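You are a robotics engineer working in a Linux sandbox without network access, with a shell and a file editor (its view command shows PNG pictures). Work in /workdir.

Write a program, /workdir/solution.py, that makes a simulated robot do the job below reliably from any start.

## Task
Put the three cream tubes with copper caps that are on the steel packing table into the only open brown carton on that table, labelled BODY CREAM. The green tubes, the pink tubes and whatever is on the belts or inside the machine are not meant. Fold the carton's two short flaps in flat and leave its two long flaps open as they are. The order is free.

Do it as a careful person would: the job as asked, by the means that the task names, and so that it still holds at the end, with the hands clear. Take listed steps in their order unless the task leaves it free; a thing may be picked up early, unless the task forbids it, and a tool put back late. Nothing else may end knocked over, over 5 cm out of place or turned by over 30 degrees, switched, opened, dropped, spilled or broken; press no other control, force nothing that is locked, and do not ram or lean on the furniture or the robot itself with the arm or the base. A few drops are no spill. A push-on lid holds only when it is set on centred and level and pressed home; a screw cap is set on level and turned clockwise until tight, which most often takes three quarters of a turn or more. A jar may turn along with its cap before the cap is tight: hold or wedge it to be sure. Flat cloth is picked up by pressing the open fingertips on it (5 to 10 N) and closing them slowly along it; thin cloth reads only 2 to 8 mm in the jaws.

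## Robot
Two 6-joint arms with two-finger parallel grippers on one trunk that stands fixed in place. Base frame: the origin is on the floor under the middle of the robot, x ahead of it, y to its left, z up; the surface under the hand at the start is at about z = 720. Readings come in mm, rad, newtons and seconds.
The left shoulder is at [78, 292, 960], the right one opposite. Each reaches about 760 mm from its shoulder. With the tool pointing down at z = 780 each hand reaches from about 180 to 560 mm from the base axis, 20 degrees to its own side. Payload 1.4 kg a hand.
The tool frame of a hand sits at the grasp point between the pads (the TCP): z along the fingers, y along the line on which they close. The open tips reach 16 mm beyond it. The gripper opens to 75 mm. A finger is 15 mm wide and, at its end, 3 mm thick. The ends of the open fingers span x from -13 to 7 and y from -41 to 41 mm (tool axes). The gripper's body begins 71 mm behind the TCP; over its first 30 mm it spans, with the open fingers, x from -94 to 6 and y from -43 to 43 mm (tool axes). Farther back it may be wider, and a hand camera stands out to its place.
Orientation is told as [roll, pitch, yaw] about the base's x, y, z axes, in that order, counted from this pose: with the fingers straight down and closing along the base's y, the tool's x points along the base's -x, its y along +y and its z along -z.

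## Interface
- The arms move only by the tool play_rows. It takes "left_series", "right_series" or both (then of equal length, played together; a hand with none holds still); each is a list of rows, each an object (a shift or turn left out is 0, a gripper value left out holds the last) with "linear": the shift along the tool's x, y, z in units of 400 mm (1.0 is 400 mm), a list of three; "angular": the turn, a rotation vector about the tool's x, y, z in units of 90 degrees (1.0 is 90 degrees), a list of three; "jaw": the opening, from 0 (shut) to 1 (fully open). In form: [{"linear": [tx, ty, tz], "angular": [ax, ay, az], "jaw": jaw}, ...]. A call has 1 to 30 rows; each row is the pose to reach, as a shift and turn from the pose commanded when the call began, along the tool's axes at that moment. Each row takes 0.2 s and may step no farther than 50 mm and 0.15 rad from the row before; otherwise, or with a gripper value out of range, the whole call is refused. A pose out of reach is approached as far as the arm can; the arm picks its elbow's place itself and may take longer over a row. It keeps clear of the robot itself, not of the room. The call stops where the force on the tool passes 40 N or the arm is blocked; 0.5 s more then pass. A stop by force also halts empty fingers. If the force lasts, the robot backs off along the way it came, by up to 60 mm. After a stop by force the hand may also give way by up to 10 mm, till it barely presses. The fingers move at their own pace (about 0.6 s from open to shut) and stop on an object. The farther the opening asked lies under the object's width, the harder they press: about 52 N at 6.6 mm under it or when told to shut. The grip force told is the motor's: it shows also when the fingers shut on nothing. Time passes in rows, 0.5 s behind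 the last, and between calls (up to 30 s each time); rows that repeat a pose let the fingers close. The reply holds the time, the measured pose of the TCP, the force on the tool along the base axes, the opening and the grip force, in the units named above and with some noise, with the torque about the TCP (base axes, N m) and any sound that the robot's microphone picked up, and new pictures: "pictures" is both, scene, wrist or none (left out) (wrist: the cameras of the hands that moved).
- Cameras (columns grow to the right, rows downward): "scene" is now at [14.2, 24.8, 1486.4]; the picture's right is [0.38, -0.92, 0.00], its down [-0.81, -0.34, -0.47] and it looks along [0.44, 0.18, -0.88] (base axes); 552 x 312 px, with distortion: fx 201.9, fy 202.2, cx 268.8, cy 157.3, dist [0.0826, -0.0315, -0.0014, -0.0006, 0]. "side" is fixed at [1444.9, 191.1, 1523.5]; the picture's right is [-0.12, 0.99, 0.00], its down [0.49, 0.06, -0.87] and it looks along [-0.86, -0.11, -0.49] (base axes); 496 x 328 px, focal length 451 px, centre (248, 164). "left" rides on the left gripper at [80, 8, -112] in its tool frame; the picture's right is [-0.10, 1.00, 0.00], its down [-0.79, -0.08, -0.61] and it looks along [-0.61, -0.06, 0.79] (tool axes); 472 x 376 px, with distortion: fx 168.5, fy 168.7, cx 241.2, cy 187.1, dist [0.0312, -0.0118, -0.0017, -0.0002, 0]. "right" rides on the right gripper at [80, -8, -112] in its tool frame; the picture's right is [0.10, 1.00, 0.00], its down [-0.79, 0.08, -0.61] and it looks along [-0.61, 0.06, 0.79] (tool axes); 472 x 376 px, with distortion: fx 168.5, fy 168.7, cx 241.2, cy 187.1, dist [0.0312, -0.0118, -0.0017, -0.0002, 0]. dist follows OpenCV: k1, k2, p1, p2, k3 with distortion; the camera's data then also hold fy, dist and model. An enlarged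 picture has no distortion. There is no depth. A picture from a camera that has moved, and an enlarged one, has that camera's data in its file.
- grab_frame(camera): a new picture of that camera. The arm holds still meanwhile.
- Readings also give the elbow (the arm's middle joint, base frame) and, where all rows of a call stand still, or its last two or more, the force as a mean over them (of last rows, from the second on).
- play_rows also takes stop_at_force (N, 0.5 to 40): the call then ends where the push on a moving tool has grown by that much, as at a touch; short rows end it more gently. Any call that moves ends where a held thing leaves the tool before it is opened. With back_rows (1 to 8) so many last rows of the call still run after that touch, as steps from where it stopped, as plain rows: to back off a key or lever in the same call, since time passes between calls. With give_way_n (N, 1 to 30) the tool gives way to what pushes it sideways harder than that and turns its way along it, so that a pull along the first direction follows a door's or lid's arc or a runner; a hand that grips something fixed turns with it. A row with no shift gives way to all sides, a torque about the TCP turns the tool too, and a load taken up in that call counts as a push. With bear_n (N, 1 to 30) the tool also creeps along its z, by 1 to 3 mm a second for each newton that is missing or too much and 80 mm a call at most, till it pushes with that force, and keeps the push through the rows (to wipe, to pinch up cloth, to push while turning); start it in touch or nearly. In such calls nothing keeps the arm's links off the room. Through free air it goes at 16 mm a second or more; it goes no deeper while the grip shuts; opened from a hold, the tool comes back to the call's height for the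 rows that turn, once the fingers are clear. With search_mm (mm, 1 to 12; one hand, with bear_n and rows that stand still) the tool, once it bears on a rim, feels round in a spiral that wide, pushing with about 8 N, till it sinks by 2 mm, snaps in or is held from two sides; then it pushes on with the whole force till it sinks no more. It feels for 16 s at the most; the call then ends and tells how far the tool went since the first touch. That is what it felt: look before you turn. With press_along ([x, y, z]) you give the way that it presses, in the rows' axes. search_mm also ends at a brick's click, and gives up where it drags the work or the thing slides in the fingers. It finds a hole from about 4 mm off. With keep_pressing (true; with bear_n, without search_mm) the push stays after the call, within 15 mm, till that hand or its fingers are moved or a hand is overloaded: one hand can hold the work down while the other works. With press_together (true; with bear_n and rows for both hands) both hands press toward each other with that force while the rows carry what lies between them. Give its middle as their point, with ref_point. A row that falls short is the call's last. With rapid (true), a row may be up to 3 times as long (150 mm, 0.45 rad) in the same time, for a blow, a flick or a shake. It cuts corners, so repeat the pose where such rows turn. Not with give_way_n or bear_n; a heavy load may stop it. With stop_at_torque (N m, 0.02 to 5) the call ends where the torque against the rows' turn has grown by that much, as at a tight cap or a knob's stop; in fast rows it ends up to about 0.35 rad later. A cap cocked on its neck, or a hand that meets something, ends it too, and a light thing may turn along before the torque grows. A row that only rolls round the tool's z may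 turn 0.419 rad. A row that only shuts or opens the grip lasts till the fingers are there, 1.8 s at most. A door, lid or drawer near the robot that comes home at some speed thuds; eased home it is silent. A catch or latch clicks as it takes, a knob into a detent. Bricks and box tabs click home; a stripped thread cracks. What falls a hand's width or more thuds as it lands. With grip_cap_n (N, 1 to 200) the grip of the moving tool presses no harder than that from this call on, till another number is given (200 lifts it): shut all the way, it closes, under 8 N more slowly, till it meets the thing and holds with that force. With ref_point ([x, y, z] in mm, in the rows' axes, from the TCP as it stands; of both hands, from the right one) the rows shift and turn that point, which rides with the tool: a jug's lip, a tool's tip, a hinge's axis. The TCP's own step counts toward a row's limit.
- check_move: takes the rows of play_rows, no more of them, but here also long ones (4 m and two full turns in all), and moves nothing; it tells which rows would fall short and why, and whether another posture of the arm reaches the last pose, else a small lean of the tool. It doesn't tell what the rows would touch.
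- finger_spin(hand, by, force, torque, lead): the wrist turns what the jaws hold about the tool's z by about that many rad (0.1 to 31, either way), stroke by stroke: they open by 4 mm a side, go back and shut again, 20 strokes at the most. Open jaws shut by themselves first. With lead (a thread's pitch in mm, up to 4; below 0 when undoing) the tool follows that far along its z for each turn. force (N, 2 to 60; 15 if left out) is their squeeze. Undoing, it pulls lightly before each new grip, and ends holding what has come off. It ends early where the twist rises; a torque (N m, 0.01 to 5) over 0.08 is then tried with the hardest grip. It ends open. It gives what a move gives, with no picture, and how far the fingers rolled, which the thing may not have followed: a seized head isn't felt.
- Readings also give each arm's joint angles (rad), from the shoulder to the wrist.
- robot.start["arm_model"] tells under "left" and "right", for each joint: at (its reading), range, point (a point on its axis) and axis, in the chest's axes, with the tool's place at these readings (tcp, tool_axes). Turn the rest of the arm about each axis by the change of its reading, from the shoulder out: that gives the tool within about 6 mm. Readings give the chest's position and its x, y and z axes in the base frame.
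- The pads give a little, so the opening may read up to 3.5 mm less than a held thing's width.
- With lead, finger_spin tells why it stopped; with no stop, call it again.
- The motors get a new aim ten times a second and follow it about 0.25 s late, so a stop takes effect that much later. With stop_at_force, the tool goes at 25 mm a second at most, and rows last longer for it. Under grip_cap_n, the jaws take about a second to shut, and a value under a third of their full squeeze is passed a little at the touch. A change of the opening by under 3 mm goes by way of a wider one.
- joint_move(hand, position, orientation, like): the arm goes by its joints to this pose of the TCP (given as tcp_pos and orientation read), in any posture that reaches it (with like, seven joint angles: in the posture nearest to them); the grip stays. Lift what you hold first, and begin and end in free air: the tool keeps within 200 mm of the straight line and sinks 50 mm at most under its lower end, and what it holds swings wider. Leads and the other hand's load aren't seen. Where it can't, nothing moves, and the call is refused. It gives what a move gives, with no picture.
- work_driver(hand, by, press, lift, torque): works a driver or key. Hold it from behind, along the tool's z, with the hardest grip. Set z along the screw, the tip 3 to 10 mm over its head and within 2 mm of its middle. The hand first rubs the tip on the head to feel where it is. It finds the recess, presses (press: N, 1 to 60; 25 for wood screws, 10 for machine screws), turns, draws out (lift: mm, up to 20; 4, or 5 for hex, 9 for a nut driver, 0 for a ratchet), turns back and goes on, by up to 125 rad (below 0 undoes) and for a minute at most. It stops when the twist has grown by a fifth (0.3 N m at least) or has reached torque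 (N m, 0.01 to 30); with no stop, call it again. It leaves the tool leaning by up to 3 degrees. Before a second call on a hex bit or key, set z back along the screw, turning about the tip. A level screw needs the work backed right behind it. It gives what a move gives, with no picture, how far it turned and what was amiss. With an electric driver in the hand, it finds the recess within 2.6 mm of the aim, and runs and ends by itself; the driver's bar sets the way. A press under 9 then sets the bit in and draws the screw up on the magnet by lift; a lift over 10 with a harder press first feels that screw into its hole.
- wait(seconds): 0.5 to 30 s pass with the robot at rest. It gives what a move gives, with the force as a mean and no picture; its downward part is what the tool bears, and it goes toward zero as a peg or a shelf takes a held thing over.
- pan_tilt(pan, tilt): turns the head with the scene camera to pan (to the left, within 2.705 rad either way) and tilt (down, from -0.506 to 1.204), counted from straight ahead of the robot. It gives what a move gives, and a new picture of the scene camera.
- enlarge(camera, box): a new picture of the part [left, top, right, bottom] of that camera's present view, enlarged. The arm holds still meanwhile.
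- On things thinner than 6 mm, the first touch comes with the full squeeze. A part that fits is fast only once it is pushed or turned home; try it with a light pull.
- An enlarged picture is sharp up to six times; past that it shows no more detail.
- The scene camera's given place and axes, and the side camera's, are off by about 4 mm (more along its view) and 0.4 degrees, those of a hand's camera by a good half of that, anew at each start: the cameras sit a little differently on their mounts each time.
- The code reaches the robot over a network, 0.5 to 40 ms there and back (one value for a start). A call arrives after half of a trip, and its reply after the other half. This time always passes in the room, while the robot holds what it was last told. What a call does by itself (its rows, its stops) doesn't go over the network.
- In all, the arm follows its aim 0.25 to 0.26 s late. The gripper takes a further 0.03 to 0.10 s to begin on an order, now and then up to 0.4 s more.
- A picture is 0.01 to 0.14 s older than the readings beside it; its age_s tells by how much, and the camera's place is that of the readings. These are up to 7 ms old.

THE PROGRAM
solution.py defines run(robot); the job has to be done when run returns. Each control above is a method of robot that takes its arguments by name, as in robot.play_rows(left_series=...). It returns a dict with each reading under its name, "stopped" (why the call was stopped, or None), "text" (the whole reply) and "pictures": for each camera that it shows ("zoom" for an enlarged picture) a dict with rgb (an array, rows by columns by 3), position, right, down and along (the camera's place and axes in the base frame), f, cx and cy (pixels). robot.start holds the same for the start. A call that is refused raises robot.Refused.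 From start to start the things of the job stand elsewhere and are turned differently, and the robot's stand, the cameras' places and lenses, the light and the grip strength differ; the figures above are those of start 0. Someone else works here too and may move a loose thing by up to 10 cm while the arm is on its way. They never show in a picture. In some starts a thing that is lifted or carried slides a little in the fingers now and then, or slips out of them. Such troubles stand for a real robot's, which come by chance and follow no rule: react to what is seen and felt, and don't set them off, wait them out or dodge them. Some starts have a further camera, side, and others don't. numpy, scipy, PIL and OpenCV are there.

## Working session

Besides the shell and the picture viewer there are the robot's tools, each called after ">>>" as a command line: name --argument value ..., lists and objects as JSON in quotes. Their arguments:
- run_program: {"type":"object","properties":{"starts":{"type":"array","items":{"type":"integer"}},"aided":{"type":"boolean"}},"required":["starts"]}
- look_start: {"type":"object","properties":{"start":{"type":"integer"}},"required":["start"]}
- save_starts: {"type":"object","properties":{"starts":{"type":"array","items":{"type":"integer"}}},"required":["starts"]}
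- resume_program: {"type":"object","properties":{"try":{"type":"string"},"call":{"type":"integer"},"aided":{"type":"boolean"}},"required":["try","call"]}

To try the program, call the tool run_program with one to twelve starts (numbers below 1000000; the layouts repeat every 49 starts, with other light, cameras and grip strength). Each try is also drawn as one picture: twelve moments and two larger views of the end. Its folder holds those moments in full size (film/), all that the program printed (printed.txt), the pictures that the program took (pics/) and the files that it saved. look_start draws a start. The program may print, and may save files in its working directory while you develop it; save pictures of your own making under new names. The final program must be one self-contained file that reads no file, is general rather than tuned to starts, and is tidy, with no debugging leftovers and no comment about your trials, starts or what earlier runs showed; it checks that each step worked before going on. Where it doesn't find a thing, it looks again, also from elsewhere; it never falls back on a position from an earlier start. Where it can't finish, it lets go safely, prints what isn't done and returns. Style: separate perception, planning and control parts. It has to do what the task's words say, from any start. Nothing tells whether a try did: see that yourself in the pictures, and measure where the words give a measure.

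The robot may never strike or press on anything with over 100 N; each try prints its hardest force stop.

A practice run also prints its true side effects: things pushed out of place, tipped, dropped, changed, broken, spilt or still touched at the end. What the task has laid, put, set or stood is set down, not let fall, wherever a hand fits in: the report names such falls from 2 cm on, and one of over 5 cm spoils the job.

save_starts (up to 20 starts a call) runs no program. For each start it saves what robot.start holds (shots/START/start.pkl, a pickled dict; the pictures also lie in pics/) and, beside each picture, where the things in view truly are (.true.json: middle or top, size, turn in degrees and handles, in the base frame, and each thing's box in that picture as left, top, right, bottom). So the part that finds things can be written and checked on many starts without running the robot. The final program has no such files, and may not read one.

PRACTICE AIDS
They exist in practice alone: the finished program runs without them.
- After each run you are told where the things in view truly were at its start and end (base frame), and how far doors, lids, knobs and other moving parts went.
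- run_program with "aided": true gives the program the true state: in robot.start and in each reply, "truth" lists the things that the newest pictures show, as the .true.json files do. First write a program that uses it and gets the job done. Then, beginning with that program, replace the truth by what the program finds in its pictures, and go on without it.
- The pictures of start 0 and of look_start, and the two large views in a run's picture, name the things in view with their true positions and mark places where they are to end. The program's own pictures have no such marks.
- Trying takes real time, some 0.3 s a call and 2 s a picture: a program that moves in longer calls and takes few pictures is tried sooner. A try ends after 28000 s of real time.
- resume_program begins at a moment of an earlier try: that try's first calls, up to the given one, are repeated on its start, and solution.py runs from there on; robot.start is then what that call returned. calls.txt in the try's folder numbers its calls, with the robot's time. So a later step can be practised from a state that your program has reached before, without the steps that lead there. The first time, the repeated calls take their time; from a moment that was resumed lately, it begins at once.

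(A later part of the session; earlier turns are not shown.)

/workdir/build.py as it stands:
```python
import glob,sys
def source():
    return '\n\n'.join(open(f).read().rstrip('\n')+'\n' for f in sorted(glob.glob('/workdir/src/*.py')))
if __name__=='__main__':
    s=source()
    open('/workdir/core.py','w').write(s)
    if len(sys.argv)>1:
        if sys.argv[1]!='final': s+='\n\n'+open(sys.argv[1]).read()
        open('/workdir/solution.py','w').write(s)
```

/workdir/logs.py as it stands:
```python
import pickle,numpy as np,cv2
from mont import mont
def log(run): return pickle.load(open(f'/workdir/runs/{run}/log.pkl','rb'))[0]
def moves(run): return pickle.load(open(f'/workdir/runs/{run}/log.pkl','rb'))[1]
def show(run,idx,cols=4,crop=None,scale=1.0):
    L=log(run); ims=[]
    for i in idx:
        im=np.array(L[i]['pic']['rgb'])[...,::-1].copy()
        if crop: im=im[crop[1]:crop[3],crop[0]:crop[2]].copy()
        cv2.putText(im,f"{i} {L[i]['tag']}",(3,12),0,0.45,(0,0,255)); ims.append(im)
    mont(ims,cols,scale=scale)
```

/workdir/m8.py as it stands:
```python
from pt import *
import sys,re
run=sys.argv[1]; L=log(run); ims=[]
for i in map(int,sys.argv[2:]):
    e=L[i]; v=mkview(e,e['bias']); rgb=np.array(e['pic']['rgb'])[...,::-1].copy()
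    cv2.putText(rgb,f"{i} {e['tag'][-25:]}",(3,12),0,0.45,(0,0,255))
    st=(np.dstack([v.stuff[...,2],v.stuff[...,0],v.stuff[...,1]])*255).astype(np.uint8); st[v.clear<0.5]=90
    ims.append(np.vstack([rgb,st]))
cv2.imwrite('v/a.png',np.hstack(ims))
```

```bash
cd /workdir && cut -c1-220 runs/029_start318/trace.txt | head -330
```

```text
      travel left t=2.8 p=[ 199.5  517.8 1020.5] lag=[ 0.5  2.2 -0.5] o=74.7  
      travel right t=9.0 p=[ 199.8 -518.7 1021.3] lag=[ 0.2 -1.3 -1.3] o=75.1  
   #1 carton [566.3   1.9] 44.6 flaps [-35.8 -36.4 -36.8 -35.9] +-[2.8 1.4] bias [0. 0. 0. 0. 0. 0.] sup 0.86/164 
   #1 carton [550.  -22.1] -12.4 flaps [-35.  -34.8 -34.4 -34.5] +-[3.4 1.9] bias [0. 0. 0. 0. 0. 0.] sup 0.32/147 
   #1 carton [566.9   6.5] -65.6 flaps [-34.6 -34.6 -34.8 -34.7] +-[2.8 2.9] bias [0. 0. 0. 0. 0. 0.] sup 0.30/156 
   #1 carton [561.5   6.9] 18.1 flaps [-34.9 -34.6 -35.2 -35.6] +-[3.4 2.1] bias [0. 0. 0. 0. 0. 0.] sup 0.31/153 
   #1 carton [569.6  -5. ] -84.7 flaps [-35.3 -35.  -35.  -34.9] +-[2.7 2.6] bias [0. 0. 0. 0. 0. 0.] sup 0.27/154 
   #1 carton [600.1   1.1] -46.8 flaps [-34.9 -35.7 -34.4 -34.9] +-[3.4 1.6] bias [0. 0. 0. 0. 0. 0.] sup 0.38/164 
   #2 carton [562.1   1.8] 44.3 flaps [-36.3 -35.7 -35.8 -36.3] +-[2.6 0.7] bias [ 0.   0.  -5.2  0.   0.   0. ] sup 0.84/138 
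   #2 tube [ 526.3 -264. ] -90.1 bias [0. 0. 0. 0. 0. 0.] sup 0.91/66 
   #2 tube [586.6 301.5] -89.1 bias [0. 0. 0. 0. 0. 0.] sup 0.91/76 
   #2 tube [ 668.1 -263.7] -90.0 bias [0. 0. 0. 0. 0. 0.] sup 0.91/66 
   #2 tube [ 660.7 -194.3] 101.8 bias [0. 0. 0. 0. 0. 0.] sup 0.73/44 
SURVEY carton [562.1   1.8] 44.3 flaps [-36.3 -35.7 -35.8 -36.3] loose [[526.0, -264.0], [587.0, 301.0], [668.0, -264.0]] packed [] (4.8s)
PLAN flaps [-36.3 -35.7] left cost 8 tube [586.6 301.5] flip False place 27 pitch -11 tilt 1 slot -34/0/0 (17.0s)
      travel left t=37.9 p=[585.2 284.2 836.2] lag=[-0.  -1.9 -3.2] o=60.2  
   #3 tube [586.6 301.4] -89.1 bias [-1.6  4.3 -4.6  0.8  1.   0.2] sup 0.98/77 
      pick left t=39.6 p=[585.7 279.5 779. ] lag=[ 0.8 -2.7 -2.6] o=60.2  
   #4 tube [586.2 301.4] -89.2 bias [ 0.1  4.5 -5.   1.   0.4  0.1] sup 0.98/77 
      pick left t=41.4 p=[586.9 272.3 739.6] lag=[ 0.4 -1.9 -3.7] o=60.2  
      pick left t=42.6 p=[588.9 271.9 738.8] lag=[-1.6 -1.5 -2.9] o=42.2  
      withdraw left t=45.6 p=[583.2 279.3 832.3] lag=[0. 0. 0.] o=0.0 stopped in row 7 (left hand): the held thing left the tool; the commanded pose is now the measured one ['heard: thud']
Looking again: the tube slipped out of the left hand
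      travel left t=46.7 p=[584.4 279.1 833.8] lag=[0. 0. 0.] o=0.0 stopped in row 1 (left hand): the held thing left the tool; the commanded pose is now the measured one 
Looking again: the left arm stopped: stopped in row 1 (left hand): the held thing left the tool; the commanded pose is now the measured one
      travel left t=52.0 p=[ 203.6  524.8 1014.3] lag=[-3.5 -0.3  0.7] o=0.0  
   #6 carton [561.7   1.8] 44.3 flaps [-36.5 -35.5 -35.6 -36.3] +-[2.6 0.7] bias [ 0.   0.  -5.5  0.   0.   0. ] sup 0.84/138 
   #6 tube [605.4 314.6] -74.8 bias [0. 0. 0. 0. 0. 0.] sup 0.90/77 
   #6 tube [ 526.3 -264. ] -90.1 bias [0. 0. 0. 0. 0. 0.] sup 0.91/66 
   #6 tube [ 668.1 -263.7] -90.0 bias [0. 0. 0. 0. 0. 0.] sup 0.91/66 
   #6 tube [ 660.7 -194.3] 101.8 bias [0. 0. 0. 0. 0. 0.] sup 0.74/44 
SURVEY carton [561.7   1.8] 44.3 flaps [-36.5 -35.5 -35.6 -36.3] loose [[605.0, 315.0], [526.0, -264.0], [668.0, -264.0]] packed [] (2.8s)
PLAN flaps [-36.5 -35.5] left cost 9 tube [605.4 314.6] flip False place 30 pitch -13 tilt 2 slot -34/0/0 (14.9s)
      travel left t=75.7 p=[606.2 296.6 834.3] lag=[ 2.2 -1.3 -1.2] o=59.5  
   #7 tube [605.4 314.6] -74.8 bias [-1.8  3.1 -5.8  1.3  1.3 -0.1] sup 0.98/77 
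      pick left t=77.4 p=[610.2 290.5 779.8] lag=[ 1.3 -1.4 -3.1] o=59.5  
   #8 tube [605.1 314.5] -74.8 bias [-0.4  3.2 -6.3  1.8  0.9 -0.3] sup 0.98/77 
      pick left t=79.1 p=[616.8 286.2 743.6] lag=[-2.5 -2.6 -7.9] o=59.5  
      settle_on left t=79.9 p=[614.3 285.8 735.7] lag=[-3.9 -3.4 -4.7] o=59.8  
      pick left t=81.2 p=[613.5 285.2 735.6] lag=[-3.1 -2.8 -4.6] o=42.0  
      withdraw left t=83.2 p=[603.7 294.1 817.2] lag=[ 4.5  1.1 15.9] o=42.0  
   #9 held d=[-0.3 -1.6 -0.1  0.1 -0.1 -1.6] tip [ 34.9  -0.6 -14.8] sup 0.86/33 
   descent cost 11 rest [  0.4 -23.8  25.2] 
      travel left t=93.3 p=[576.8  28.7 933.7] lag=[ 2.1 -1.8  3.6] o=41.7  
   #10 held d=[-1.4  0.5 -0.4  0.   0.8  1.3] tip [ 36.2  -0.1 -15.1] sup 0.79/31 
   #10 carton [561.7   1.8] 44.3 flaps [-36.6 -35.5 -36.  -36.3] +-[0.9 1.7] bias [ 0.1  4.7 -8.8  4.2  1.8 -1.4] sup 0.94/75 
   descent cost 10 rest [  0.1 -22.9  24.6] 
      place left t=95.9 p=[589.2  19.8 867.3] lag=[ 1.3 -2.7  0.3] o=41.7  
   #11 held d=[-0.5  0.1 -0.3  0.   0.5  0.3] tip [ 36.7   0.  -15.4] sup 0.84/32 
   #11 carton [561.7   1.8] 44.3 flaps [-35.6 -35.5 -36.  -36.2] +-[0.7 1.7] bias [ 0.4  4.5 -7.2  5.5  2.3 -1.6] sup 0.92/77 
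   descent cost 10 rest [ -0.1 -22.4  24.6] 
      lower left t=97.4 p=[591.7  16.4 848. ] lag=[ 2.1 -2.8 -0.1] o=41.7  
      lower left t=98.4 p=[593.6  14.5 827.6] lag=[ 2.1 -2.6  0.5] o=41.7  
      lower left t=99.3 p=[595.2  11.4 809.9] lag=[ 2.3 -1.2 -1.6] o=41.7  
      lower left t=100.0 p=[594.1  11.8 793. ] lag=[ 4.4 -2.6  4.2] o=41.7  
      lower left t=100.8 p=[596.5   9.7 789.8] lag=[ 2.7 -1.2 -0.5] o=41.7  
      lower left t=101.5 p=[596.2  10.4 781.3] lag=[ 3.8 -2.6  0. ] o=41.7  
      lower left t=102.2 p=[597.4   8.1 773.4] lag=[ 3.3 -1.   0. ] o=41.7  
      lower left t=103.0 p=[597.8   8.2 762.1] lag=[ 3.6 -1.8  3.4] o=41.7  
      lower left t=103.7 p=[598.9   6.6 757. ] lag=[ 3.3 -0.8  0.5] o=41.7  
      lower left t=104.5 p=[599.    6.8 750.8] lag=[ 3.9 -1.7 -1.2] o=41.7  
      lower left t=105.2 p=[601.6   4.5 748.7] lag=[ 2.  -0.1 -7. ] o=41.7  
   lowered: tube at [577.3 -17.5 743.8] 
      let_go left t=106.1 p=[603.5   3.6 749.7] lag=[ 0.1  0.8 -8. ] o=52.7  
      withdraw left t=109.3 p=[582.3  24.6 932.7] lag=[ 0.3 -0.7  5.5] o=52.7  
   #12 carton [561.7   1.8] 44.3 flaps [-36.7 -35.5 -37.8 -36.2] +-[0.9 1.7] bias [ 1.5  2.8 -9.1  4.7  1.8 -1.8] sup 0.88/97 
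   filling 0.31 
      travel left t=116.2 p=[ 202.3  524.4 1008.1] lag=[-0.8 -1.6  2.8] o=52.7  
   #14 carton [561.4   2.9] 44.4 flaps [-36.7 -35.4 -35.7 -36.2] +-[2.6 0.7] bias [ 0.   0.  -5.5  0.   0.   0. ] sup 0.85/138 
   #14 tube [ 526.3 -264. ] -90.1 bias [0. 0. 0. 0. 0. 0.] sup 0.91/66 
   #14 tube [ 668.1 -263.7] -90.0 bias [0. 0. 0. 0. 0. 0.] sup 0.91/66 
   #14 tube [ 660.5 -194.3] 102.0 bias [0. 0. 0. 0. 0. 0.] sup 0.73/44 
SURVEY carton [561.4   2.9] 44.4 flaps [-36.7 -35.4 -35.7 -36.2] loose [[526.0, -264.0], [668.0, -264.0]] packed [(-25, 0, 0)] (2.3s)
PLAN flaps [-36.7 -35.4] right cost 181 tube [ 526.3 -264. ] flip False place 46 pitch 30 tilt -2 slot 34/0/1 (9.1s)
PLAN flaps [-80.  -35.4] right cost 181 tube [ 526.3 -264. ] flip False place 46 pitch 30 tilt -2 slot 34/0/1 (8.2s)
PLAN flaps [-36.7 -80. ] right cost 54 tube [ 526.3 -264. ] flip False place 44 pitch 28 tilt -5 slot 34/0/1 (9.5s)
SWINGPLAN side 1 to -80 right cost 0 
      swing right t=149.2 p=[ 200.3 -520.  1021.2] lag=[-0.3  0.  -1.2] o=0.1  
      travel right t=154.1 p=[480.9 -76.5 941.5] lag=[ 0.7  0.  -1.3] o=0.1  
   #15 carton [561.4   2.9] 44.4 flaps [-36.6 -37.1 -35.7 -36.1] +-[1.6 1.4] bias [ 2.  -8.6  2.2 -0.   5.6 -2.5] sup 0.92/103 
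   adapted cost 0 
      swing right t=156.3 p=[481.7 -77.4 892.3] lag=[1.3 1.1 7.5] o=0.1  
   #16 carton [561.4   2.9] 44.4 flaps [-36.6 -37.1 -35.7 -36. ] +-[1.6 1.3] bias [ 1.5 -8.8  2.  -0.3  6.  -2.6] sup 0.86/84 
      push_flap right t=158.1 p=[463.4 -94.2 868.6] lag=[ 0.4 -1.   6.7] o=0.1  
   #17 carton [561.4   2.9] 44.4 flaps [-36.7 -69.9 -35.8 -35.9] +-[1.7 3.6] bias [ 1.7 -7.7  1.3  0.3  5.4 -2.7] sup 0.82/79 
      push_flap right t=159.0 p=[462.  -94.5 863. ] lag=[ 0.8 -0.9  6.5] o=0.1  
   #18 carton [561.4   2.9] 44.4 flaps [-36.7 -77.8 -35.9 -36. ] +-[1.7 5.2] bias [ 0.8 -7.3  0.9  0.5  5.4 -2.2] sup 0.84/78 
      withdraw right t=160.6 p=[463.7 -93.  910.5] lag=[ 1.5 -0.9  6.2] o=0.1  
      travel right t=165.5 p=[ 201.7 -528.8 1020.7] lag=[-0.9  1.5  0.2] o=0.1  
   #20 carton [561.5   3. ] 44.4 flaps [-36.8 -78.7 -35.6 -36.5] +-[2.6 1.2] bias [ 0.   0.  -5.3  0.   0.   0. ] sup 0.87/132 
   #20 tube [ 526.3 -264. ] -90.1 bias [0. 0. 0. 0. 0. 0.] sup 0.91/66 
   #20 tube [ 668.1 -263.6] -90.1 bias [0. 0. 0. 0. 0. 0.] sup 0.92/66 
   #20 tube [ 663.7 -195.6] 94.8 bias [0. 0. 0. 0. 0. 0.] sup 0.60/45 
   #20 tube [ 523.  -194.8] 93.7 bias [0. 0. 0. 0. 0. 0.] sup 0.45/56 
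SURVEY carton [561.5   3. ] 44.4 flaps [-36.8 -78.7 -35.6 -36.5] loose [[526.0, -264.0], [668.0, -264.0]] packed [(-25, 0, 0)] (2.3s)
PLAN flaps [-36.8 -78.7] right cost 57 tube [ 526.3 -264. ] flip False place 45 pitch 28 tilt -4 slot 34/0/1 (9.4s)
PLAN flaps [-80.  -78.7] right cost 57 tube [ 526.3 -264. ] flip False place 45 pitch 28 tilt -4 slot 34/0/1 (9.4s)
      travel right t=193.4 p=[ 529.7 -336.5  834.5] lag=[ 0.   1.8 -3.4] o=60.5  
   #21 tube [ 526.3 -264. ] -90.1 bias [ 3.1 -3.4  2.5  1.3 -0.4 -2.6] sup 0.84/67 
      pick right t=195.3 p=[ 529.8 -321.1  779.9] lag=[-2.1  0.2 -4.1] o=60.5  
   #22 tube [ 525.9 -263.8] -90.2 bias [ 4.8 -4.1  2.6  1.2 -1.  -2.5] sup 0.79/63 
      pick right t=197.1 p=[ 526.6 -314.   742.5] lag=[-2.8  2.6 -7.7] o=60.7  
      settle_on right t=197.8 p=[ 527.  -313.2  742.5] lag=[ -3.9   4.2 -11.2] o=60.7  
      pick right t=199.6 p=[ 527.9 -311.6  741.8] lag=[ -4.8   2.6 -10.5] o=40.0  
      withdraw right t=201.5 p=[ 527.8 -332.2  818.7] lag=[ 1.3 -2.3 12.4] o=40.0  
   #23 held d=[-0.9 -0.6  0.1  0.1  0.2 -0.5] tip [42.2  0.5 -9.6] sup 0.90/29 
   descent cost 31 rest [-2.3 17.  29.1] 
      travel right t=206.3 p=[518.7 -26.2 925.5] lag=[ 4.5  3.4 15.5] o=40.0  
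   #24 held d=[ 0.4  0.2  0.2 -0.4  0.2 -0.7] tip [42.   0.7 -9.2] sup 0.82/33 
   #24 carton [561.5   3. ] 44.4 flaps [-36.7 -78.6 -35.7 -36.5] +-[1.7 1.6] bias [  1.9 -11.3  -3.5  -1.9   6.   -2.4] sup 0.56/83 
   descent cost 31 rest [-2.3 17.3 29. ] 
      place right t=209.0 p=[518.5 -26.6 862.8] lag=[4.7 3.7 7.9] o=40.0  
   #25 held d=[ 0.1  0.3  0.   0.3  0.1 -0.2] tip [41.9  1.  -9.1] sup 0.79/33 
   #25 carton [561.5   2.9] 44.4 flaps [-36.8 -78.8 -35.1 -36.5] +-[1.7 1.4] bias [-1.1 -4.3 -4.9 -0.5  8.1 -5.6] sup 0.62/66 
   descent cost 31 rest [-2.3 17.5 29. ] 
      lower right t=210.4 p=[519.  -20.3 858.4] lag=[7.9 1.6 0.2] o=40.0  
      lower right t=211.3 p=[517.9 -20.6 835.8] lag=[7.9 2.  2.9] o=40.0  
      lower right t=212.3 p=[518.6 -20.6 823.3] lag=[ 6.4  2.2 -0.6] o=40.0  ['heard: thud']
      lower right t=213.0 p=[518.2 -20.5 818.2] lag=[ 6.3  2.1 -3.4] o=40.0  
      lower right t=213.8 p=[519.4 -18.9 812.3] lag=[ 4.7  0.6 -5.5] o=40.0  
      lower right t=214.5 p=[519.3 -17.9 811.7] lag=[  4.4  -0.3 -12.9] o=40.0  
   lowered: tube at [550.7  18.  797.5] 
Looking again: the tube did not get down into the carton
      withdraw right t=217.0 p=[519.7 -25.7 927.7] lag=[ 3.7  3.  13.7] o=40.0  
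      travel right t=222.7 p=[ 203.  -526.2 1011.4] lag=[-4.1  1.9  3.7] o=40.0  
   #27 carton [566.1  -7.9] 47.2 flaps [-36.5 -79.  -33.9 -36.4] +-[2.7 2.2] bias [ 0.   0.  -2.4  0.   0.   0. ] sup 0.30/133 
   #27 carton [577.5 -12.2] 52.3 flaps [-37.1 -79.7 -36.6 -36.3] +-[2.7 2.4] bias [0. 0. 0. 0. 0. 0.] sup 0.68/160 
   #27 carton [559.2   9. ] 36.0 flaps [-36.7 -79.2 -36.  -36.4] +-[3.3 2.6] bias [0. 0. 0. 0. 0. 0.] sup 0.33/156 
   #27 carton [597.4 -29. ] 39.0 flaps [-36.8 -78.2 -36.2 -36.4] +-[3.2 2.7] bias [0. 0. 0. 0. 0. 0.] sup 0.33/158 
   #27 carton [564.1  -1.1] 23.1 flaps [-36.8 -78.4 -35.1 -36.6] +-[3.4 2.5] bias [0. 0. 0. 0. 0. 0.] sup 0.30/152 
   #27 carton [618.3   0.8] -24.3 flaps [-36.7 -79.  -35.5 -36.5] +-[3.4 2.6] bias [0. 0. 0. 0. 0. 0.] sup 0.26/158 
   #27 carton [559.6 -80.1] -36.5 flaps [-36.8 -79.5 -35.4 -35.8] +-[3.4 2.3] bias [0. 0. 0. 0. 0. 0.] sup 0.29/156 
   #28 carton [574.4 -12.4] 52.3 flaps [-37.2 -79.7 -35.8  35.3] +-[2.3 1.4] bias [ 0.  0. -4.  0.  0.  0.] sup 0.76/131 
   #28 carton [574.4 -12.4] 52.3 flaps [-37.2 -79.7 -35.8  35.3] +-[2.3 1.4] bias [ 0.  0. -4.  0.  0.  0.] sup 0.76/131 
   #28 tube [ 668.1 -263.9] -88.4 bias [0. 0. 0. 0. 0. 0.] sup 0.89/64 
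   #28 tube [ 660.4 -194.6] 102.3 bias [0. 0. 0. 0. 0. 0.] sup 0.70/43 
SURVEY carton [574.4 -12.4] 52.3 flaps [-37.2 -79.7 -35.8  35.3] loose [[668.0, -264.0]] packed [(-25, 0, 0)] (4.1s)
   #29 held d=[ 0.6 -0.5  0.4  0.8  1.  -0. ] tip [41.5  0.5 -8.4] sup 0.88/32 
   descent cost 1479 rest [-29.7  17.3  71.6] (1.1s)
   descent cost 591 rest [-4.3 18.2 50.1] 
      travel right t=235.7 p=[ 523.4 -339.4  841.3] lag=[1.9 3.  1.3] o=40.0  
      lower right t=236.6 p=[ 525.7 -336.8  825. ] lag=[ 1.4  3.3 -1.1] o=40.0  
      lower right t=237.5 p=[ 527.7 -337.5  807.8] lag=[-0.6  4.  -3.9] o=40.0  
      lower right t=238.5 p=[ 527.6 -337.3  794.6] lag=[-0.5  3.8 -2.7] o=40.0  
      lower right t=239.2 p=[ 528.  -337.8  786.6] lag=[-0.9  4.3 -2.7] o=40.0  
      lower right t=239.9 p=[ 529.3 -338.5  781.7] lag=[-2.2  5.  -5.8] o=32.2  
Looking again: the tube slipped out of the right hand
      withdraw right t=241.1 p=[ 523.3 -335.9  793.6] lag=[0. 0. 0.] o=0.2 stopped in row 3 (right hand): the held thing left the tool; the commanded pose is now the measured one 
Looking again: the right arm stopped: stopped in row 3 (right hand): the held thing left the tool; the commanded pose is now the measured one
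      travel right t=247.4 p=[ 203.4 -520.8 1016.6] lag=[-3.4  0.8  3.4] o=0.2  
   #31 carton [573.9 -12.4] 52.3 flaps [-37.1 -79.5 -35.7  35.3] +-[2.3 1.4] bias [ 0.   0.  -4.6  0.   0.   0. ] sup 0.75/131 
   #31 tube [ 531.6 -280.4] -90.8 bias [0. 0. 0. 0. 0. 0.] sup 0.91/67 
   #31 tube [ 668. -264.] -88.5 bias [0. 0. 0. 0. 0. 0.] sup 0.89/64 
   #31 tube [ 660.4 -195.3] 102.3 bias [0. 0. 0. 0. 0. 0.] sup 0.69/44 
   #31 tube [ 528.7 -210. ] 93.5 bias [0. 0. 0. 0. 0. 0.] sup 0.46/56 
SURVEY carton [573.9 -12.4] 52.3 flaps [-37.1 -79.5 -35.7  35.3] loose [[532.0, -280.0], [668.0, -264.0]] packed [(-25, 0, 0)] (2.3s)
SWINGPLAN side 3 to -36 right cost 8 
SWINGPLAN side 3 to -36 right cost 8 (1.2s)
      swing right t=253.1 p=[ 201.4 -521.1 1018.6] lag=[-1.4  1.1  1.4] o=0.2  
      travel right t=259.6 p=[549.2 -40.  924.2] lag=[-0.9  0.5 -8.3] o=0.2  
   #32 carton [573.9 -12.4] 52.3 flaps [-37.1 -79.4 -35.7  72.4] +-[1.7 1.6] bias [ 3.  -9.5 -7.3 -0.8  4.6 -1.3] sup 0.93/102 
   #32 carton [573.9 -12.4] 52.3 flaps [-37.1 -79.4 -35.7  72.4] +-[1.7 1.6] bias [ 3.  -9.5 -7.3 -0.8  4.6 -1.3] sup 0.93/102 (1.1s)
   adapted cost 120 
      swing right t=263.5 p=[544.2 -21.3 844.2] lag=[ 2.3  4.3 -3.4] o=0.2  
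   #33 carton [573.8 -12.4] 52.3 flaps [-36.8 -79.4 -36.   71.2] +-[1.5 1.5] bias [  4.1 -10.8  -7.6  -1.1   5.5  -1. ] sup 0.89/70 
      push_flap right t=266.3 p=[594.5 -52.8 903.2] lag=[ 1.1 -1.3 -6.2] o=0.2  
   #34 carton [573.9 -12.5] 52.3 flaps [-37.2 -79.5 -35.8  20.2] +-[1.7 1.7] bias [ 2.6 -6.7 -8.3 -0.3  6.4 -1.5] sup 0.82/83 
      push_flap right t=268.6 p=[618.3 -70.9 905.5] lag=[ 1.3 -1.6 -5.5] o=0.2  
   #35 carton [573.9 -12.4] 52.3 flaps [-37.2 -79.5 -35.8 -14.6] +-[1.7 1.7] bias [ 1.5 -5.7 -7.9 -0.3  6.1 -1.6] sup 0.71/90 
      push_flap right t=270.5 p=[627.1 -75.2 903.9] lag=[ 0.3 -3.  -6.1] o=0.2  
   #36 carton [573.9 -12.4] 52.3 flaps [-37.2 -79.5 -35.7 -22.6] +-[1.7 1.7] bias [ 1.2 -6.  -7.9 -0.6  5.9 -1.6] sup 0.82/88 
      push_flap right t=272.0 p=[632.  -80.4 900.5] lag=[ 0.6 -2.3 -5. ] o=0.2  
   #37 carton [573.9 -12.4] 52.3 flaps [-37.2 -79.6 -35.7 -29. ] +-[1.7 1.6] bias [ 0.3 -4.8 -7.5 -0.3  5.8 -1.6] sup 0.80/81 
      push_flap right t=273.6 p=[633.5 -81.1 899.9] lag=[ 1.  -2.6 -5.6] o=0.2  
   #38 carton [573.8 -12.4] 52.3 flaps [-37.2 -79.5 -35.8 -34.7] +-[1.7 1.6] bias [ 0.6 -5.  -7.4 -0.6  5.8 -1.6] sup 0.83/80 
      withdraw right t=275.6 p=[612.  -66.8 928.1] lag=[-0.9  1.   8.6] o=0.2  
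      travel right t=281.4 p=[ 201.  -527.3 1010.1] lag=[-0.4  2.3  2.5] o=0.2  
   #40 carton [574.  -13.9] 52.9 flaps [-36.8 -79.2 -35.5 -35.1] +-[2.2 1.3] bias [ 0.   0.  -5.1  0.   0.   0. ] sup 0.85/127 
   #40 tube [ 531.6 -280.4] -90.8 bias [0. 0. 0. 0. 0. 0.] sup 0.91/67 
   #40 tube [ 668. -264.] -88.4 bias [0. 0. 0. 0. 0. 0.] sup 0.90/63 
   #40 tube [ 660.7 -194.3] 101.8 bias [0. 0. 0. 0. 0. 0.] sup 0.74/38 
   #40 tube [ 528.7 -209.5] 93.5 bias [0. 0. 0. 0. 0. 0.] sup 0.47/56 
SURVEY carton [574.  -13.9] 52.9 flaps [-36.8 -79.2 -35.5 -35.1] loose [[532.0, -280.0], [668.0, -264.0]] packed [(-25, 0, 0)] (2.6s)
PLAN flaps [-36.8 -79.2] right cost 56 tube [ 531.6 -280.4] flip False place 45 pitch 28 tilt -4 slot 34/0/1 (7.0s)
PLAN flaps [-80.  -79.2] right cost 56 tube [ 531.6 -280.4] flip False place 45 pitch 28 tilt -4 slot 34/0/1 (8.4s)
      travel right t=306.5 p=[ 534.7 -354.3  835.2] lag=[-0.5  3.1 -4.1] o=60.3  
   #41 tube [ 531.6 -280.4] -90.8 bias [ 3.6 -3.1  3.2  1.5 -0.3 -2.7] sup 0.88/67 
      pick right t=308.5 p=[ 532.3 -337.8  775.7] lag=[0.  0.4 0.1] o=60.3  
   #42 tube [ 531.1 -280.1] -90.9 bias [ 5.2 -4.2  2.4  1.2 -0.8 -2.4] sup 0.76/63 
      pick right t=310.3 p=[ 534.4 -330.1  746.6] lag=[-3.9  2.5 -7.5] o=60.3  
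      settle_on right t=311.1 p=[ 532.1 -329.5  742.2] lag=[ -5.5   4.  -10.8] o=60.3  
      pick right t=312.4 p=[ 534.1 -328.9  741. ] lag=[-7.5  3.4 -9.6] o=39.8  
      withdraw right t=314.3 p=[ 531.7 -349.1  819.1] lag=[ 1.8 -1.8 12. ] o=39.8  
   #43 held d=[-0.6 -1.8  0.3 -1.1  0.4 -1.8] tip [ 42.7   1.1 -10.1] sup 0.90/30 
   descent cost 29 rest [-2.  17.5 29.1] 
      travel right t=319.6 p=[535.3 -49.6 937.6] lag=[4.6 3.3 3.3] o=39.8  
   #44 held d=[ 0.3 -0.2  0.   0.2 -1.8  0.1] tip [ 42.7   0.9 -10. ] sup 0.82/31 
   #44 carton [574.  -13.9] 52.9 flaps [-36.8 -79.1 -35.7 -35.1] +-[1.7 1.6] bias [  2.6 -10.6  -2.8  -0.7   6.5  -1.3] sup 0.87/90 
   descent cost 29 rest [-2.3 17.3 28.6] 
      place right t=322.7 p=[535.4 -49.9 857.7] lag=[ 4.4  4.3 12.2] o=39.8  
   #45 held d=[ 0.3  0.2  0.3  0.1  1.8 -0.4] tip [42.3  1.1 -9.5] sup 0.87/29 
   #45 carton [574.  -13.9] 52.9 flaps [-36.8 -78.9 -35.6 -35.2] +-[1.7 1.1] bias [  2.7 -10.5  -4.7  -0.9   6.2  -1.3] sup 0.83/64 
   descent cost 29 rest [-2.1 17.5 29. ] 
      lower right t=324.1 p=[537.9 -47.6 855.9] lag=[5.4 6.3 7.1] o=39.8  
      lower right t=325.0 p=[539.1 -45.4 841.3] lag=[3.1 4.2 1.7] o=39.8  
      lower right t=326.0 p=[537.5 -44.8 824.5] lag=[3.8 3.7 2.2] o=39.8  
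      lower right t=326.7 p=[536.8 -45.1 817.6] lag=[4.1 4.1 1.1] o=39.8  
      lower right t=327.4 p=[536.6 -45.1 809.3] lag=[3.9 4.1 1.4] o=39.8  
      lower right t=328.2 p=[536.5 -44.  802.1] lag=[3.5 3.1 0.6] o=39.8  
      lower right t=328.9 p=[536.2 -44.2 793. ] lag=[3.4 3.3 1.7] o=39.8  
      lower right t=329.6 p=[536.2 -44.3 786.3] lag=[3.  3.5 0.4] o=39.8  
      lower right t=330.4 p=[536.2 -43.9 778.7] lag=[2.5 3.1 0. ] o=39.8  
      lower right t=331.1 p=[536.  -44.3 769.7] lag=[2.3 3.5 1.1] o=39.8  
   lowered: tube at [560.7  -4.2 752.5] 
      let_go right t=332.3 p=[536.3 -44.7 769.9] lag=[2.  3.9 0.9] o=50.8  
      withdraw right t=335.2 p=[541.1 -46.6 943. ] lag=[-0.9  0.9 -1.7] o=50.8  
   #46 carton [574.  -13.9] 52.9 flaps [-36.8 -79.1 -36.4 -35.3] +-[1.7 1.7] bias [ 2.7 -9.  -3.8 -0.4  6.4 -0.6] sup 0.87/119 
   filling 0.60 
      travel right t=340.7 p=[ 206.2 -530.3 1014.2] lag=[-3.5  1.3  2. ] o=50.8  
   #48 carton [573.9 -13.9] 52.9 flaps [-36.7 -79.4 -35.6 -35.3] +-[2.2 1.3] bias [ 0.   0.  -5.1  0.   0.   0. ] sup 0.86/127 
   #48 tube [ 668.1 -264.1] -88.3 bias [0. 0. 0. 0. 0. 0.] sup 0.89/63 
   #48 tube [ 660.9 -194.4] 101.7 bias [0. 0. 0. 0. 0. 0.] sup 0.74/39 
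SURVEY carton [573.9 -13.9] 52.9 flaps [-36.7 -79.4 -35.6 -35.3] loose [[668.0, -264.0]] packed [(-25, 0, 0), (16, 11, 1)] (2.7s)
PLAN flaps [-36.7 -79.4] right cost 27 tube [ 668.1 -264.1] flip False place 42 pitch 11 tilt 20 slot -34/21/1 (5.5s)
      travel right t=355.7 p=[ 650.1 -322.2  837.8] lag=[ 2.6  3.4 -5.2] o=59.9  
   #49 tube [ 668. -264.] -88.3 bias [ 3.8 -6.9 -2.9  1.4  0.7  1.4] sup 0.86/69 
      pick right t=357.5 p=[ 661.4 -315.1  781.1] lag=[ 0.6  2.3 -4.4] o=59.9  
   #50 tube [ 667.7 -263.8] -88.4 bias [ 4.9 -7.5 -3.2  1.6  0.5  1.7] sup 0.86/62 
      pick right t=359.3 p=[ 668.  -309.1  748.6] lag=[  0.4   2.7 -13.5] o=59.9  
      settle_on right t=360.0 p=[ 668.  -309.   748.1] lag=[  0.1   3.  -18.7] o=60.1  
      pick right t=361.4 p=[ 674.8 -308.2  748.1] lag=[ -6.7   2.2 -18.7] o=40.1  
      withdraw right t=363.3 p=[ 645.2 -317.6  813.2] lag=[ 7.  -0.9 19.4] o=40.1  
   #51 held d=[-0.6 -7.1  1.4  5.7 -0.9 -5.8] tip [43.9  3.6 -4.4] sup 0.87/38 
   descent cost 3 rest [ -0.1 -25.5  41. ] 
      travel right t=368.5 p=[557.6 -65.8 932.3] lag=[4.4 0.3 8.9] o=40.1  
   #52 held d=[ 0.3 -0.1  0.7  0.4  1.6  1. ] tip [43.6  3.4 -3.7] sup 0.90/42 
   #52 carton [573.9 -13.9] 52.9 flaps [-36.7 -79.3 -35.6 -35.3] +-[1.7 1.6] bias [ 1.6 -9.  -5.9 -0.6  5.2 -1.5] sup 0.86/73 
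   descent cost 1 rest [  1.1 -29.8  39.2] 
      place right t=371.1 p=[562.8 -62.9 877. ] lag=[ 2.7 -0.5  0.2] o=40.1  
   #53 held d=[-0.4 -0.4  0.1  0.1  0.5  0.4] tip [43.9  3.  -3.8] sup 0.86/43 
   #53 carton [573.9 -13.9] 52.9 flaps [-36.7 -79.1 -35.7 -35.5] +-[1.7 1.5] bias [ 1.  -8.3 -5.1 -0.7  6.  -1.2] sup 0.87/63 
   descent cost 1 rest [  1.  -30.   39.1] 
      lower right t=373.0 p=[563.7 -64.3 851.3] lag=[ 5.  -0.4  5.7] o=40.0  
      lower right t=373.9 p=[566.5 -64.3 840.5] lag=[ 2.9 -0.6 -3.5] o=40.0  
      lower right t=374.8 p=[567.  -65.1 827.8] lag=[ 2.7  0.1 -2.9] o=40.0  
      lower right t=375.8 p=[565.9 -65.3 817.7] lag=[ 4.1  0.2 -0.8] o=40.0  
      lower right t=376.5 p=[566.6 -64.7 811.1] lag=[ 3.7 -0.5 -2.2] o=40.0  
      lower right t=377.2 p=[566.2 -65.2 801.8] lag=[ 4.3 -0.1 -0.9] o=40.0  
      lower right t=378.1 p=[567.3 -65.7 793.5] lag=[ 3.5  0.3 -0.6] o=40.0  
      lower right t=378.8 p=[569.1 -64.6 791.4] lag=[ 1.9 -0.8 -6.5] o=40.0  
      lower right t=379.6 p=[572.8 -62.  788.4] lag=[ -1.5  -3.5 -11.5] o=40.0  
   lowered: tube at [603.3 -28.  772. ] 
      let_go right t=381.3 p=[572.5 -61.  789.8] lag=[ -1.2  -4.5 -12.9] o=50.5  
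      withdraw right t=383.9 p=[562.9 -65.9 936.8] lag=[-1.1  0.4  7.3] o=50.5  
   #54 carton [573.9 -13.9] 52.9 flaps [-36.7 -79.3 -36.5 -34.7] +-[1.7 1.6] bias [ 1.6 -9.3 -5.8 -0.9  5.1 -1.4] sup 0.86/107 
   filling 0.71 
      travel right t=389.5 p=[ 203.  -532.9 1013.1] lag=[-1.4  3.6  1.1] o=50.5  
   #56 carton [574. -14.] 52.8 flaps [-36.8 -79.2 -35.6 -34.8] +-[2.2 1.3] bias [ 0.   0.  -5.1  0.   0.   0. ] sup 0.83/126 
SURVEY carton [574. -14.] 52.8 flaps [-36.8 -79.2 -35.6 -34.8] loose [] packed [(-25, 0, 0), (16, 11, 1), (-32, 21, 1)] (1.8s)
SWINGPLAN side 0 to 92 left cost 9 (1.0s)
SWINGPLAN side 1 to 92 right cost 14 (1.6s)
SWINGPLAN side 0 to 92 left cost 9 (1.1s)
      swing left t=397.6 p=[ 200.   521.1 1019. ] lag=[ 0.  -1.1  1. ] o=0.0  
      travel left t=402.8 p=[636.2 138.2 914. ] lag=[-0.5  2.1 -6.3] o=0.0  
   #57 carton [574. -14.] 52.8 flaps [-35.8 -79.2 -35.4 -34.8] +-[1.5 1.7] bias [ 2.8  2.5 -8.7  5.1  3.1 -0.7] sup 0.92/57 
   adapted cost 7 
      swing left t=404.9 p=[652.1 119.6 880.6] lag=[ 1.6  0.8 -3.7] o=0.0  
   #58 carton [574. -14.] 52.8 flaps [-35.5 -79.2 -36.  -34.8] +-[1.3 1.7] bias [  3.2   3.7 -10.8   4.9   3.4  -0.6] sup 0.94/63 
      push_flap left t=407.8 p=[609.1  63.2 888.1] lag=[2.9 0.1 7.8] o=0.0  
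   #59 carton [574. -14.] 52.8 flaps [ 24.7 -79.2 -35.7 -34.8] +-[1.  1.7] bias [  2.8   5.  -11.4   5.5   4.7  -0.7] sup 0.68/72 
      push_flap left t=410.1 p=[588.1  32.2 869.6] lag=[ 2.6  1.1 -4.5] o=0.0  
   #60 carton [574. -14.] 52.8 flaps [ 69.3 -79.2 -35.9 -34.9] +-[1.3 1.7] bias [  3.4   7.  -11.1   5.2   3.7  -1.5] sup 0.83/76 
      push_flap left t=411.2 p=[586.2  30.9 861.2] lag=[ 3.   1.  -7.3] o=0.0  
   #61 carton [574. -14.] 52.8 flaps [ 77.3 -79.2 -35.8 -34.9] +-[1.5 1.7] bias [  3.4   7.7 -10.8   4.9   3.2  -1.4] sup 0.88/72 
      push_flap left t=412.3 p=[585.   30.2 853.1] lag=[ 3.3  0.9 -6.5] o=0.0  
   #62 carton [574. -14.] 52.8 flaps [ 85.4 -79.2 -35.9 -34.8] +-[1.7 1.7] bias [  3.4   8.1 -11.3   5.2   3.4  -1.4] sup 0.88/66 
      push_flap left t=413.2 p=[584.7  30.6 848.4] lag=[ 3.4  0.5 -5.2] o=0.0  
   #63 carton [574. -14.] 52.8 flaps [ 88.7 -79.2 -35.1 -34.6] +-[1.8 1.7] bias [ 3.4  8.1 -9.9  5.1  3.7 -1. ] sup 0.89/64 
      push_flap left t=414.1 p=[584.8  30.6 850. ] lag=[ 3.3  0.4 -6.7] o=0.0  
   #64 carton [574. -14.] 52.8 flaps [ 88.7 -79.2 -35.3 -34.6] +-[1.8 1.7] bias [ 3.2  7.8 -9.9  5.3  3.9 -0.9] sup 0.89/64 
      push_flap left t=415.0 p=[584.6  29.9 848.2] lag=[ 3.3  0.7 -6.1] o=0.0  ['heard: thud']
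   #65 carton [574. -14.] 52.8 flaps [ 90.7 -79.2 -35.4 -34.6] +-[1.9 1.7] bias [ 3.2  7.8 -9.7  5.5  3.8 -0.8] sup 0.88/64 
      withdraw left t=416.8 p=[587.   30.2 909.8] lag=[ 1.6 -0.4 -6.2] o=0.0  
      travel left t=422.8 p=[ 205.7  528.6 1007.3] lag=[-2.5 -0.8  3. ] o=0.0  
   #67 carton [573.3 -13.8] 52.7 flaps [ 91.4 -79.1 -35.6 -34.7] +-[1.2 1.2] bias [ 0.   0.  -6.4  0.   0.   0. ] sup 0.91/131 
SURVEY carton [573.3 -13.8] 52.7 flaps [ 91.4 -79.1 -35.6 -34.7] loose [] packed [(-25, 0, 0), (16, 11, 1), (-32, 21, 1)] (2.0s)
SWINGPLAN side 1 to 92 right cost 14 (1.4s)
SWINGPLAN side 1 to 92 right cost 14 (1.4s)
      swing right t=430.1 p=[ 199.8 -519.8 1018.6] lag=[ 0.2 -0.2  1.4] o=0.0  
      travel right t=434.6 p=[ 448.  -175.3  856.4] lag=[-2.8  1.8 -4.8] o=0.0  
   #68 carton [573.3 -13.8] 52.7 flaps [ 92.  -78.6 -35.6 -34.2] +-[0.9 1.3] bias [ 2.2 -6.9 -2.4  2.   5.7 -1.2] sup 0.82/122 
   adapted cost 12 
      swing right t=436.6 p=[ 461.7 -152.4  827.4] lag=[ 3.3  1.  -2.3] o=0.0  
   #69 carton [573.3 -13.8] 52.7 flaps [ 91.9 -78.2 -35.5 -34.1] +-[0.9 1. ] bias [ 2.9 -7.3 -3.7  1.6  5.8 -0.9] sup 0.89/122 
      push_flap right t=439.6 p=[ 490.2 -116.2  887.3] lag=[2.7 1.5 2.1] o=0.0  
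   #70 carton [573.3 -13.8] 52.7 flaps [ 91.7 -22.3 -35.9 -34.5] +-[1.  1.3] bias [ 1.9 -7.4 -3.7  0.8  5.8 -1.5] sup 0.83/108 
      push_flap right t=442.3 p=[524.  -73.6 892.7] lag=[ 1.3  1.3 -2.9] o=0.0  
   #71 carton [573.3 -13.8] 52.7 flaps [ 91.7  35.  -35.3 -34.5] +-[1.1 1.6] bias [ 1.1 -9.1 -4.   0.3  5.3 -1.7] sup 0.86/110 
      push_flap right t=445.1 p=[540.  -54.5 866.9] lag=[-0.1  1.4 -3.8] o=0.0  
   #72 carton [573.3 -13.8] 52.7 flaps [ 91.6  71.9 -36.1 -34.5] +-[1.1 5.1] bias [  1.5 -10.   -4.    0.1   5.   -1.9] sup 0.92/91 
      push_flap right t=446.2 p=[542.9 -53.  859.3] lag=[-0.8  1.3 -4.9] o=0.0  
   #73 carton [573.3 -13.8] 52.7 flaps [ 91.7  82.6 -35.9 -34.6] +-[1.1 5. ] bias [  1.1 -10.2  -3.8   0.1   4.7  -2. ] sup 0.93/90 
      push_flap right t=447.1 p=[542.9 -52.2 855.8] lag=[-0.7  0.9 -5.1] o=0.0  
   #74 carton [573.3 -13.8] 52.7 flaps [ 91.8  86.7 -35.9 -34.6] +-[1.1 4.1] bias [  1.2 -10.6  -3.4   0.4   4.3  -2.1] sup 0.94/89 
      push_flap right t=448.0 p=[542.9 -52.7 853.9] lag=[-0.4  1.3 -4.9] o=0.0  
   #75 carton [573.3 -13.8] 52.7 flaps [ 91.7  89.2 -35.9 -34.6] +-[1.1 3.6] bias [  1.  -10.3  -3.8   0.2   4.6  -2. ] sup 0.92/88 
      withdraw right t=449.6 p=[541.1 -54.1 894.8] lag=[0.8 3.7 9.9] o=0.0  
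      travel right t=455.0 p=[ 202.7 -533.1 1013.5] lag=[-1.7  2.8  2.7] o=0.0  
   #77 carton [572.6 -14. ] 52.7 flaps [ 91.2  87.7 -35.6 -33.9] +-[1.2 1.3] bias [ 0.  0. -7.  0.  0.  0.] sup 0.90/136 
SURVEY carton [572.6 -14. ] 52.7 flaps [ 91.2  87.7 -35.6 -33.9] loose [] packed [(-25, 0, 0), (16, 11, 1), (-32, 21, 1)] (1.9s)
Done: three tubes packed, both short flaps folded in.
```

```bash
cd /workdir && cat pt.py && python3 build.py && python3 m8.py 029_start318 24 25 44
```

```text
from logs import *
from core import *
import core,time
def things(tr,name): return [t for t in tr if name in t['name']]
def truths(run):
    """per log entry: (carton, seen flaps, tubes)"""
    out=[]; carton=None
    for e in log(run):
        tr=e['truth']; c=things(tr,'cardboard'); seen=np.zeros(4,bool)
        if c: c=c[0]; carton=Carton(*c['centre'][:2],np.radians(c['yaw']),carton.flaps if carton else (Carton.OPEN,)*4)
        elif carton: carton=Carton(carton.x,carton.y,carton.heading,carton.flaps)
        if carton:
          for f in things(tr,'carton flap'):
            k=np.argmax(Carton.OUTWARD@carton.pose.inward(np.array([f['pivot']]))[0]); carton.flaps[k]=np.radians(f['now']); seen[k]=True
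        tubes=[]
        for t in things(tr,'body cream'):
            P=np.array(t['centre']); caps=[np.array(k['centre']) for k in things(tr,'tube cap') if abs(np.linalg.norm(np.array(k['centre'])-P)-79.5)<2]
            if not caps: continue
            d=unit(caps[0]-P)
            tubes.append(Pose(P+6*d,about('z',np.arctan2(d[1],d[0]))@about('y',-np.arcsin(d[2]))))
        out.append((e,carton,seen,tubes))
    return out
def mkview(e,bias=np.zeros(6)):
    v=View(e['pic'],Pose(*e['tool']) if e['tool'] else None,bias)
    if e['tool']: v.hide_hand(e['opening'])
    return v
def draw(e,view,outline,x,scale=2,text=''):
    im=np.array(e['pic']['rgb'])[...,::-1].copy(); im[view.clear<0.5]=im[view.clear<0.5]//2+np.array([50,0,0],np.uint8)
    im=cv2.resize(im,None,fx=scale,fy=scale,interpolation=cv2.INTER_CUBIC)
    if outline is not None and len(outline.stuff):
        px=outline.locate(x[None])[0]; ev,seen=outline.evidence(view,px,1)
        for p,n,g,s in zip(px,outline.inward,ev.max(1),seen[:,1]):
            q=(p+0.5)*scale-0.5; t=n[::-1]*[1,-1]*2*scale
            cv2.line(im,tuple((q-t).round().astype(int)),tuple((q+t).round().astype(int)),(255,0,0) if not s else (0,int(255*min(1,g*1.5)),int(255*(1-min(1,g*1.5)))),1)
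    cv2.putText(im,text,(3,14),0,0.5,(0,0,255)); return im
HAND=np.r_[6,6,6,5,5,5.]
```

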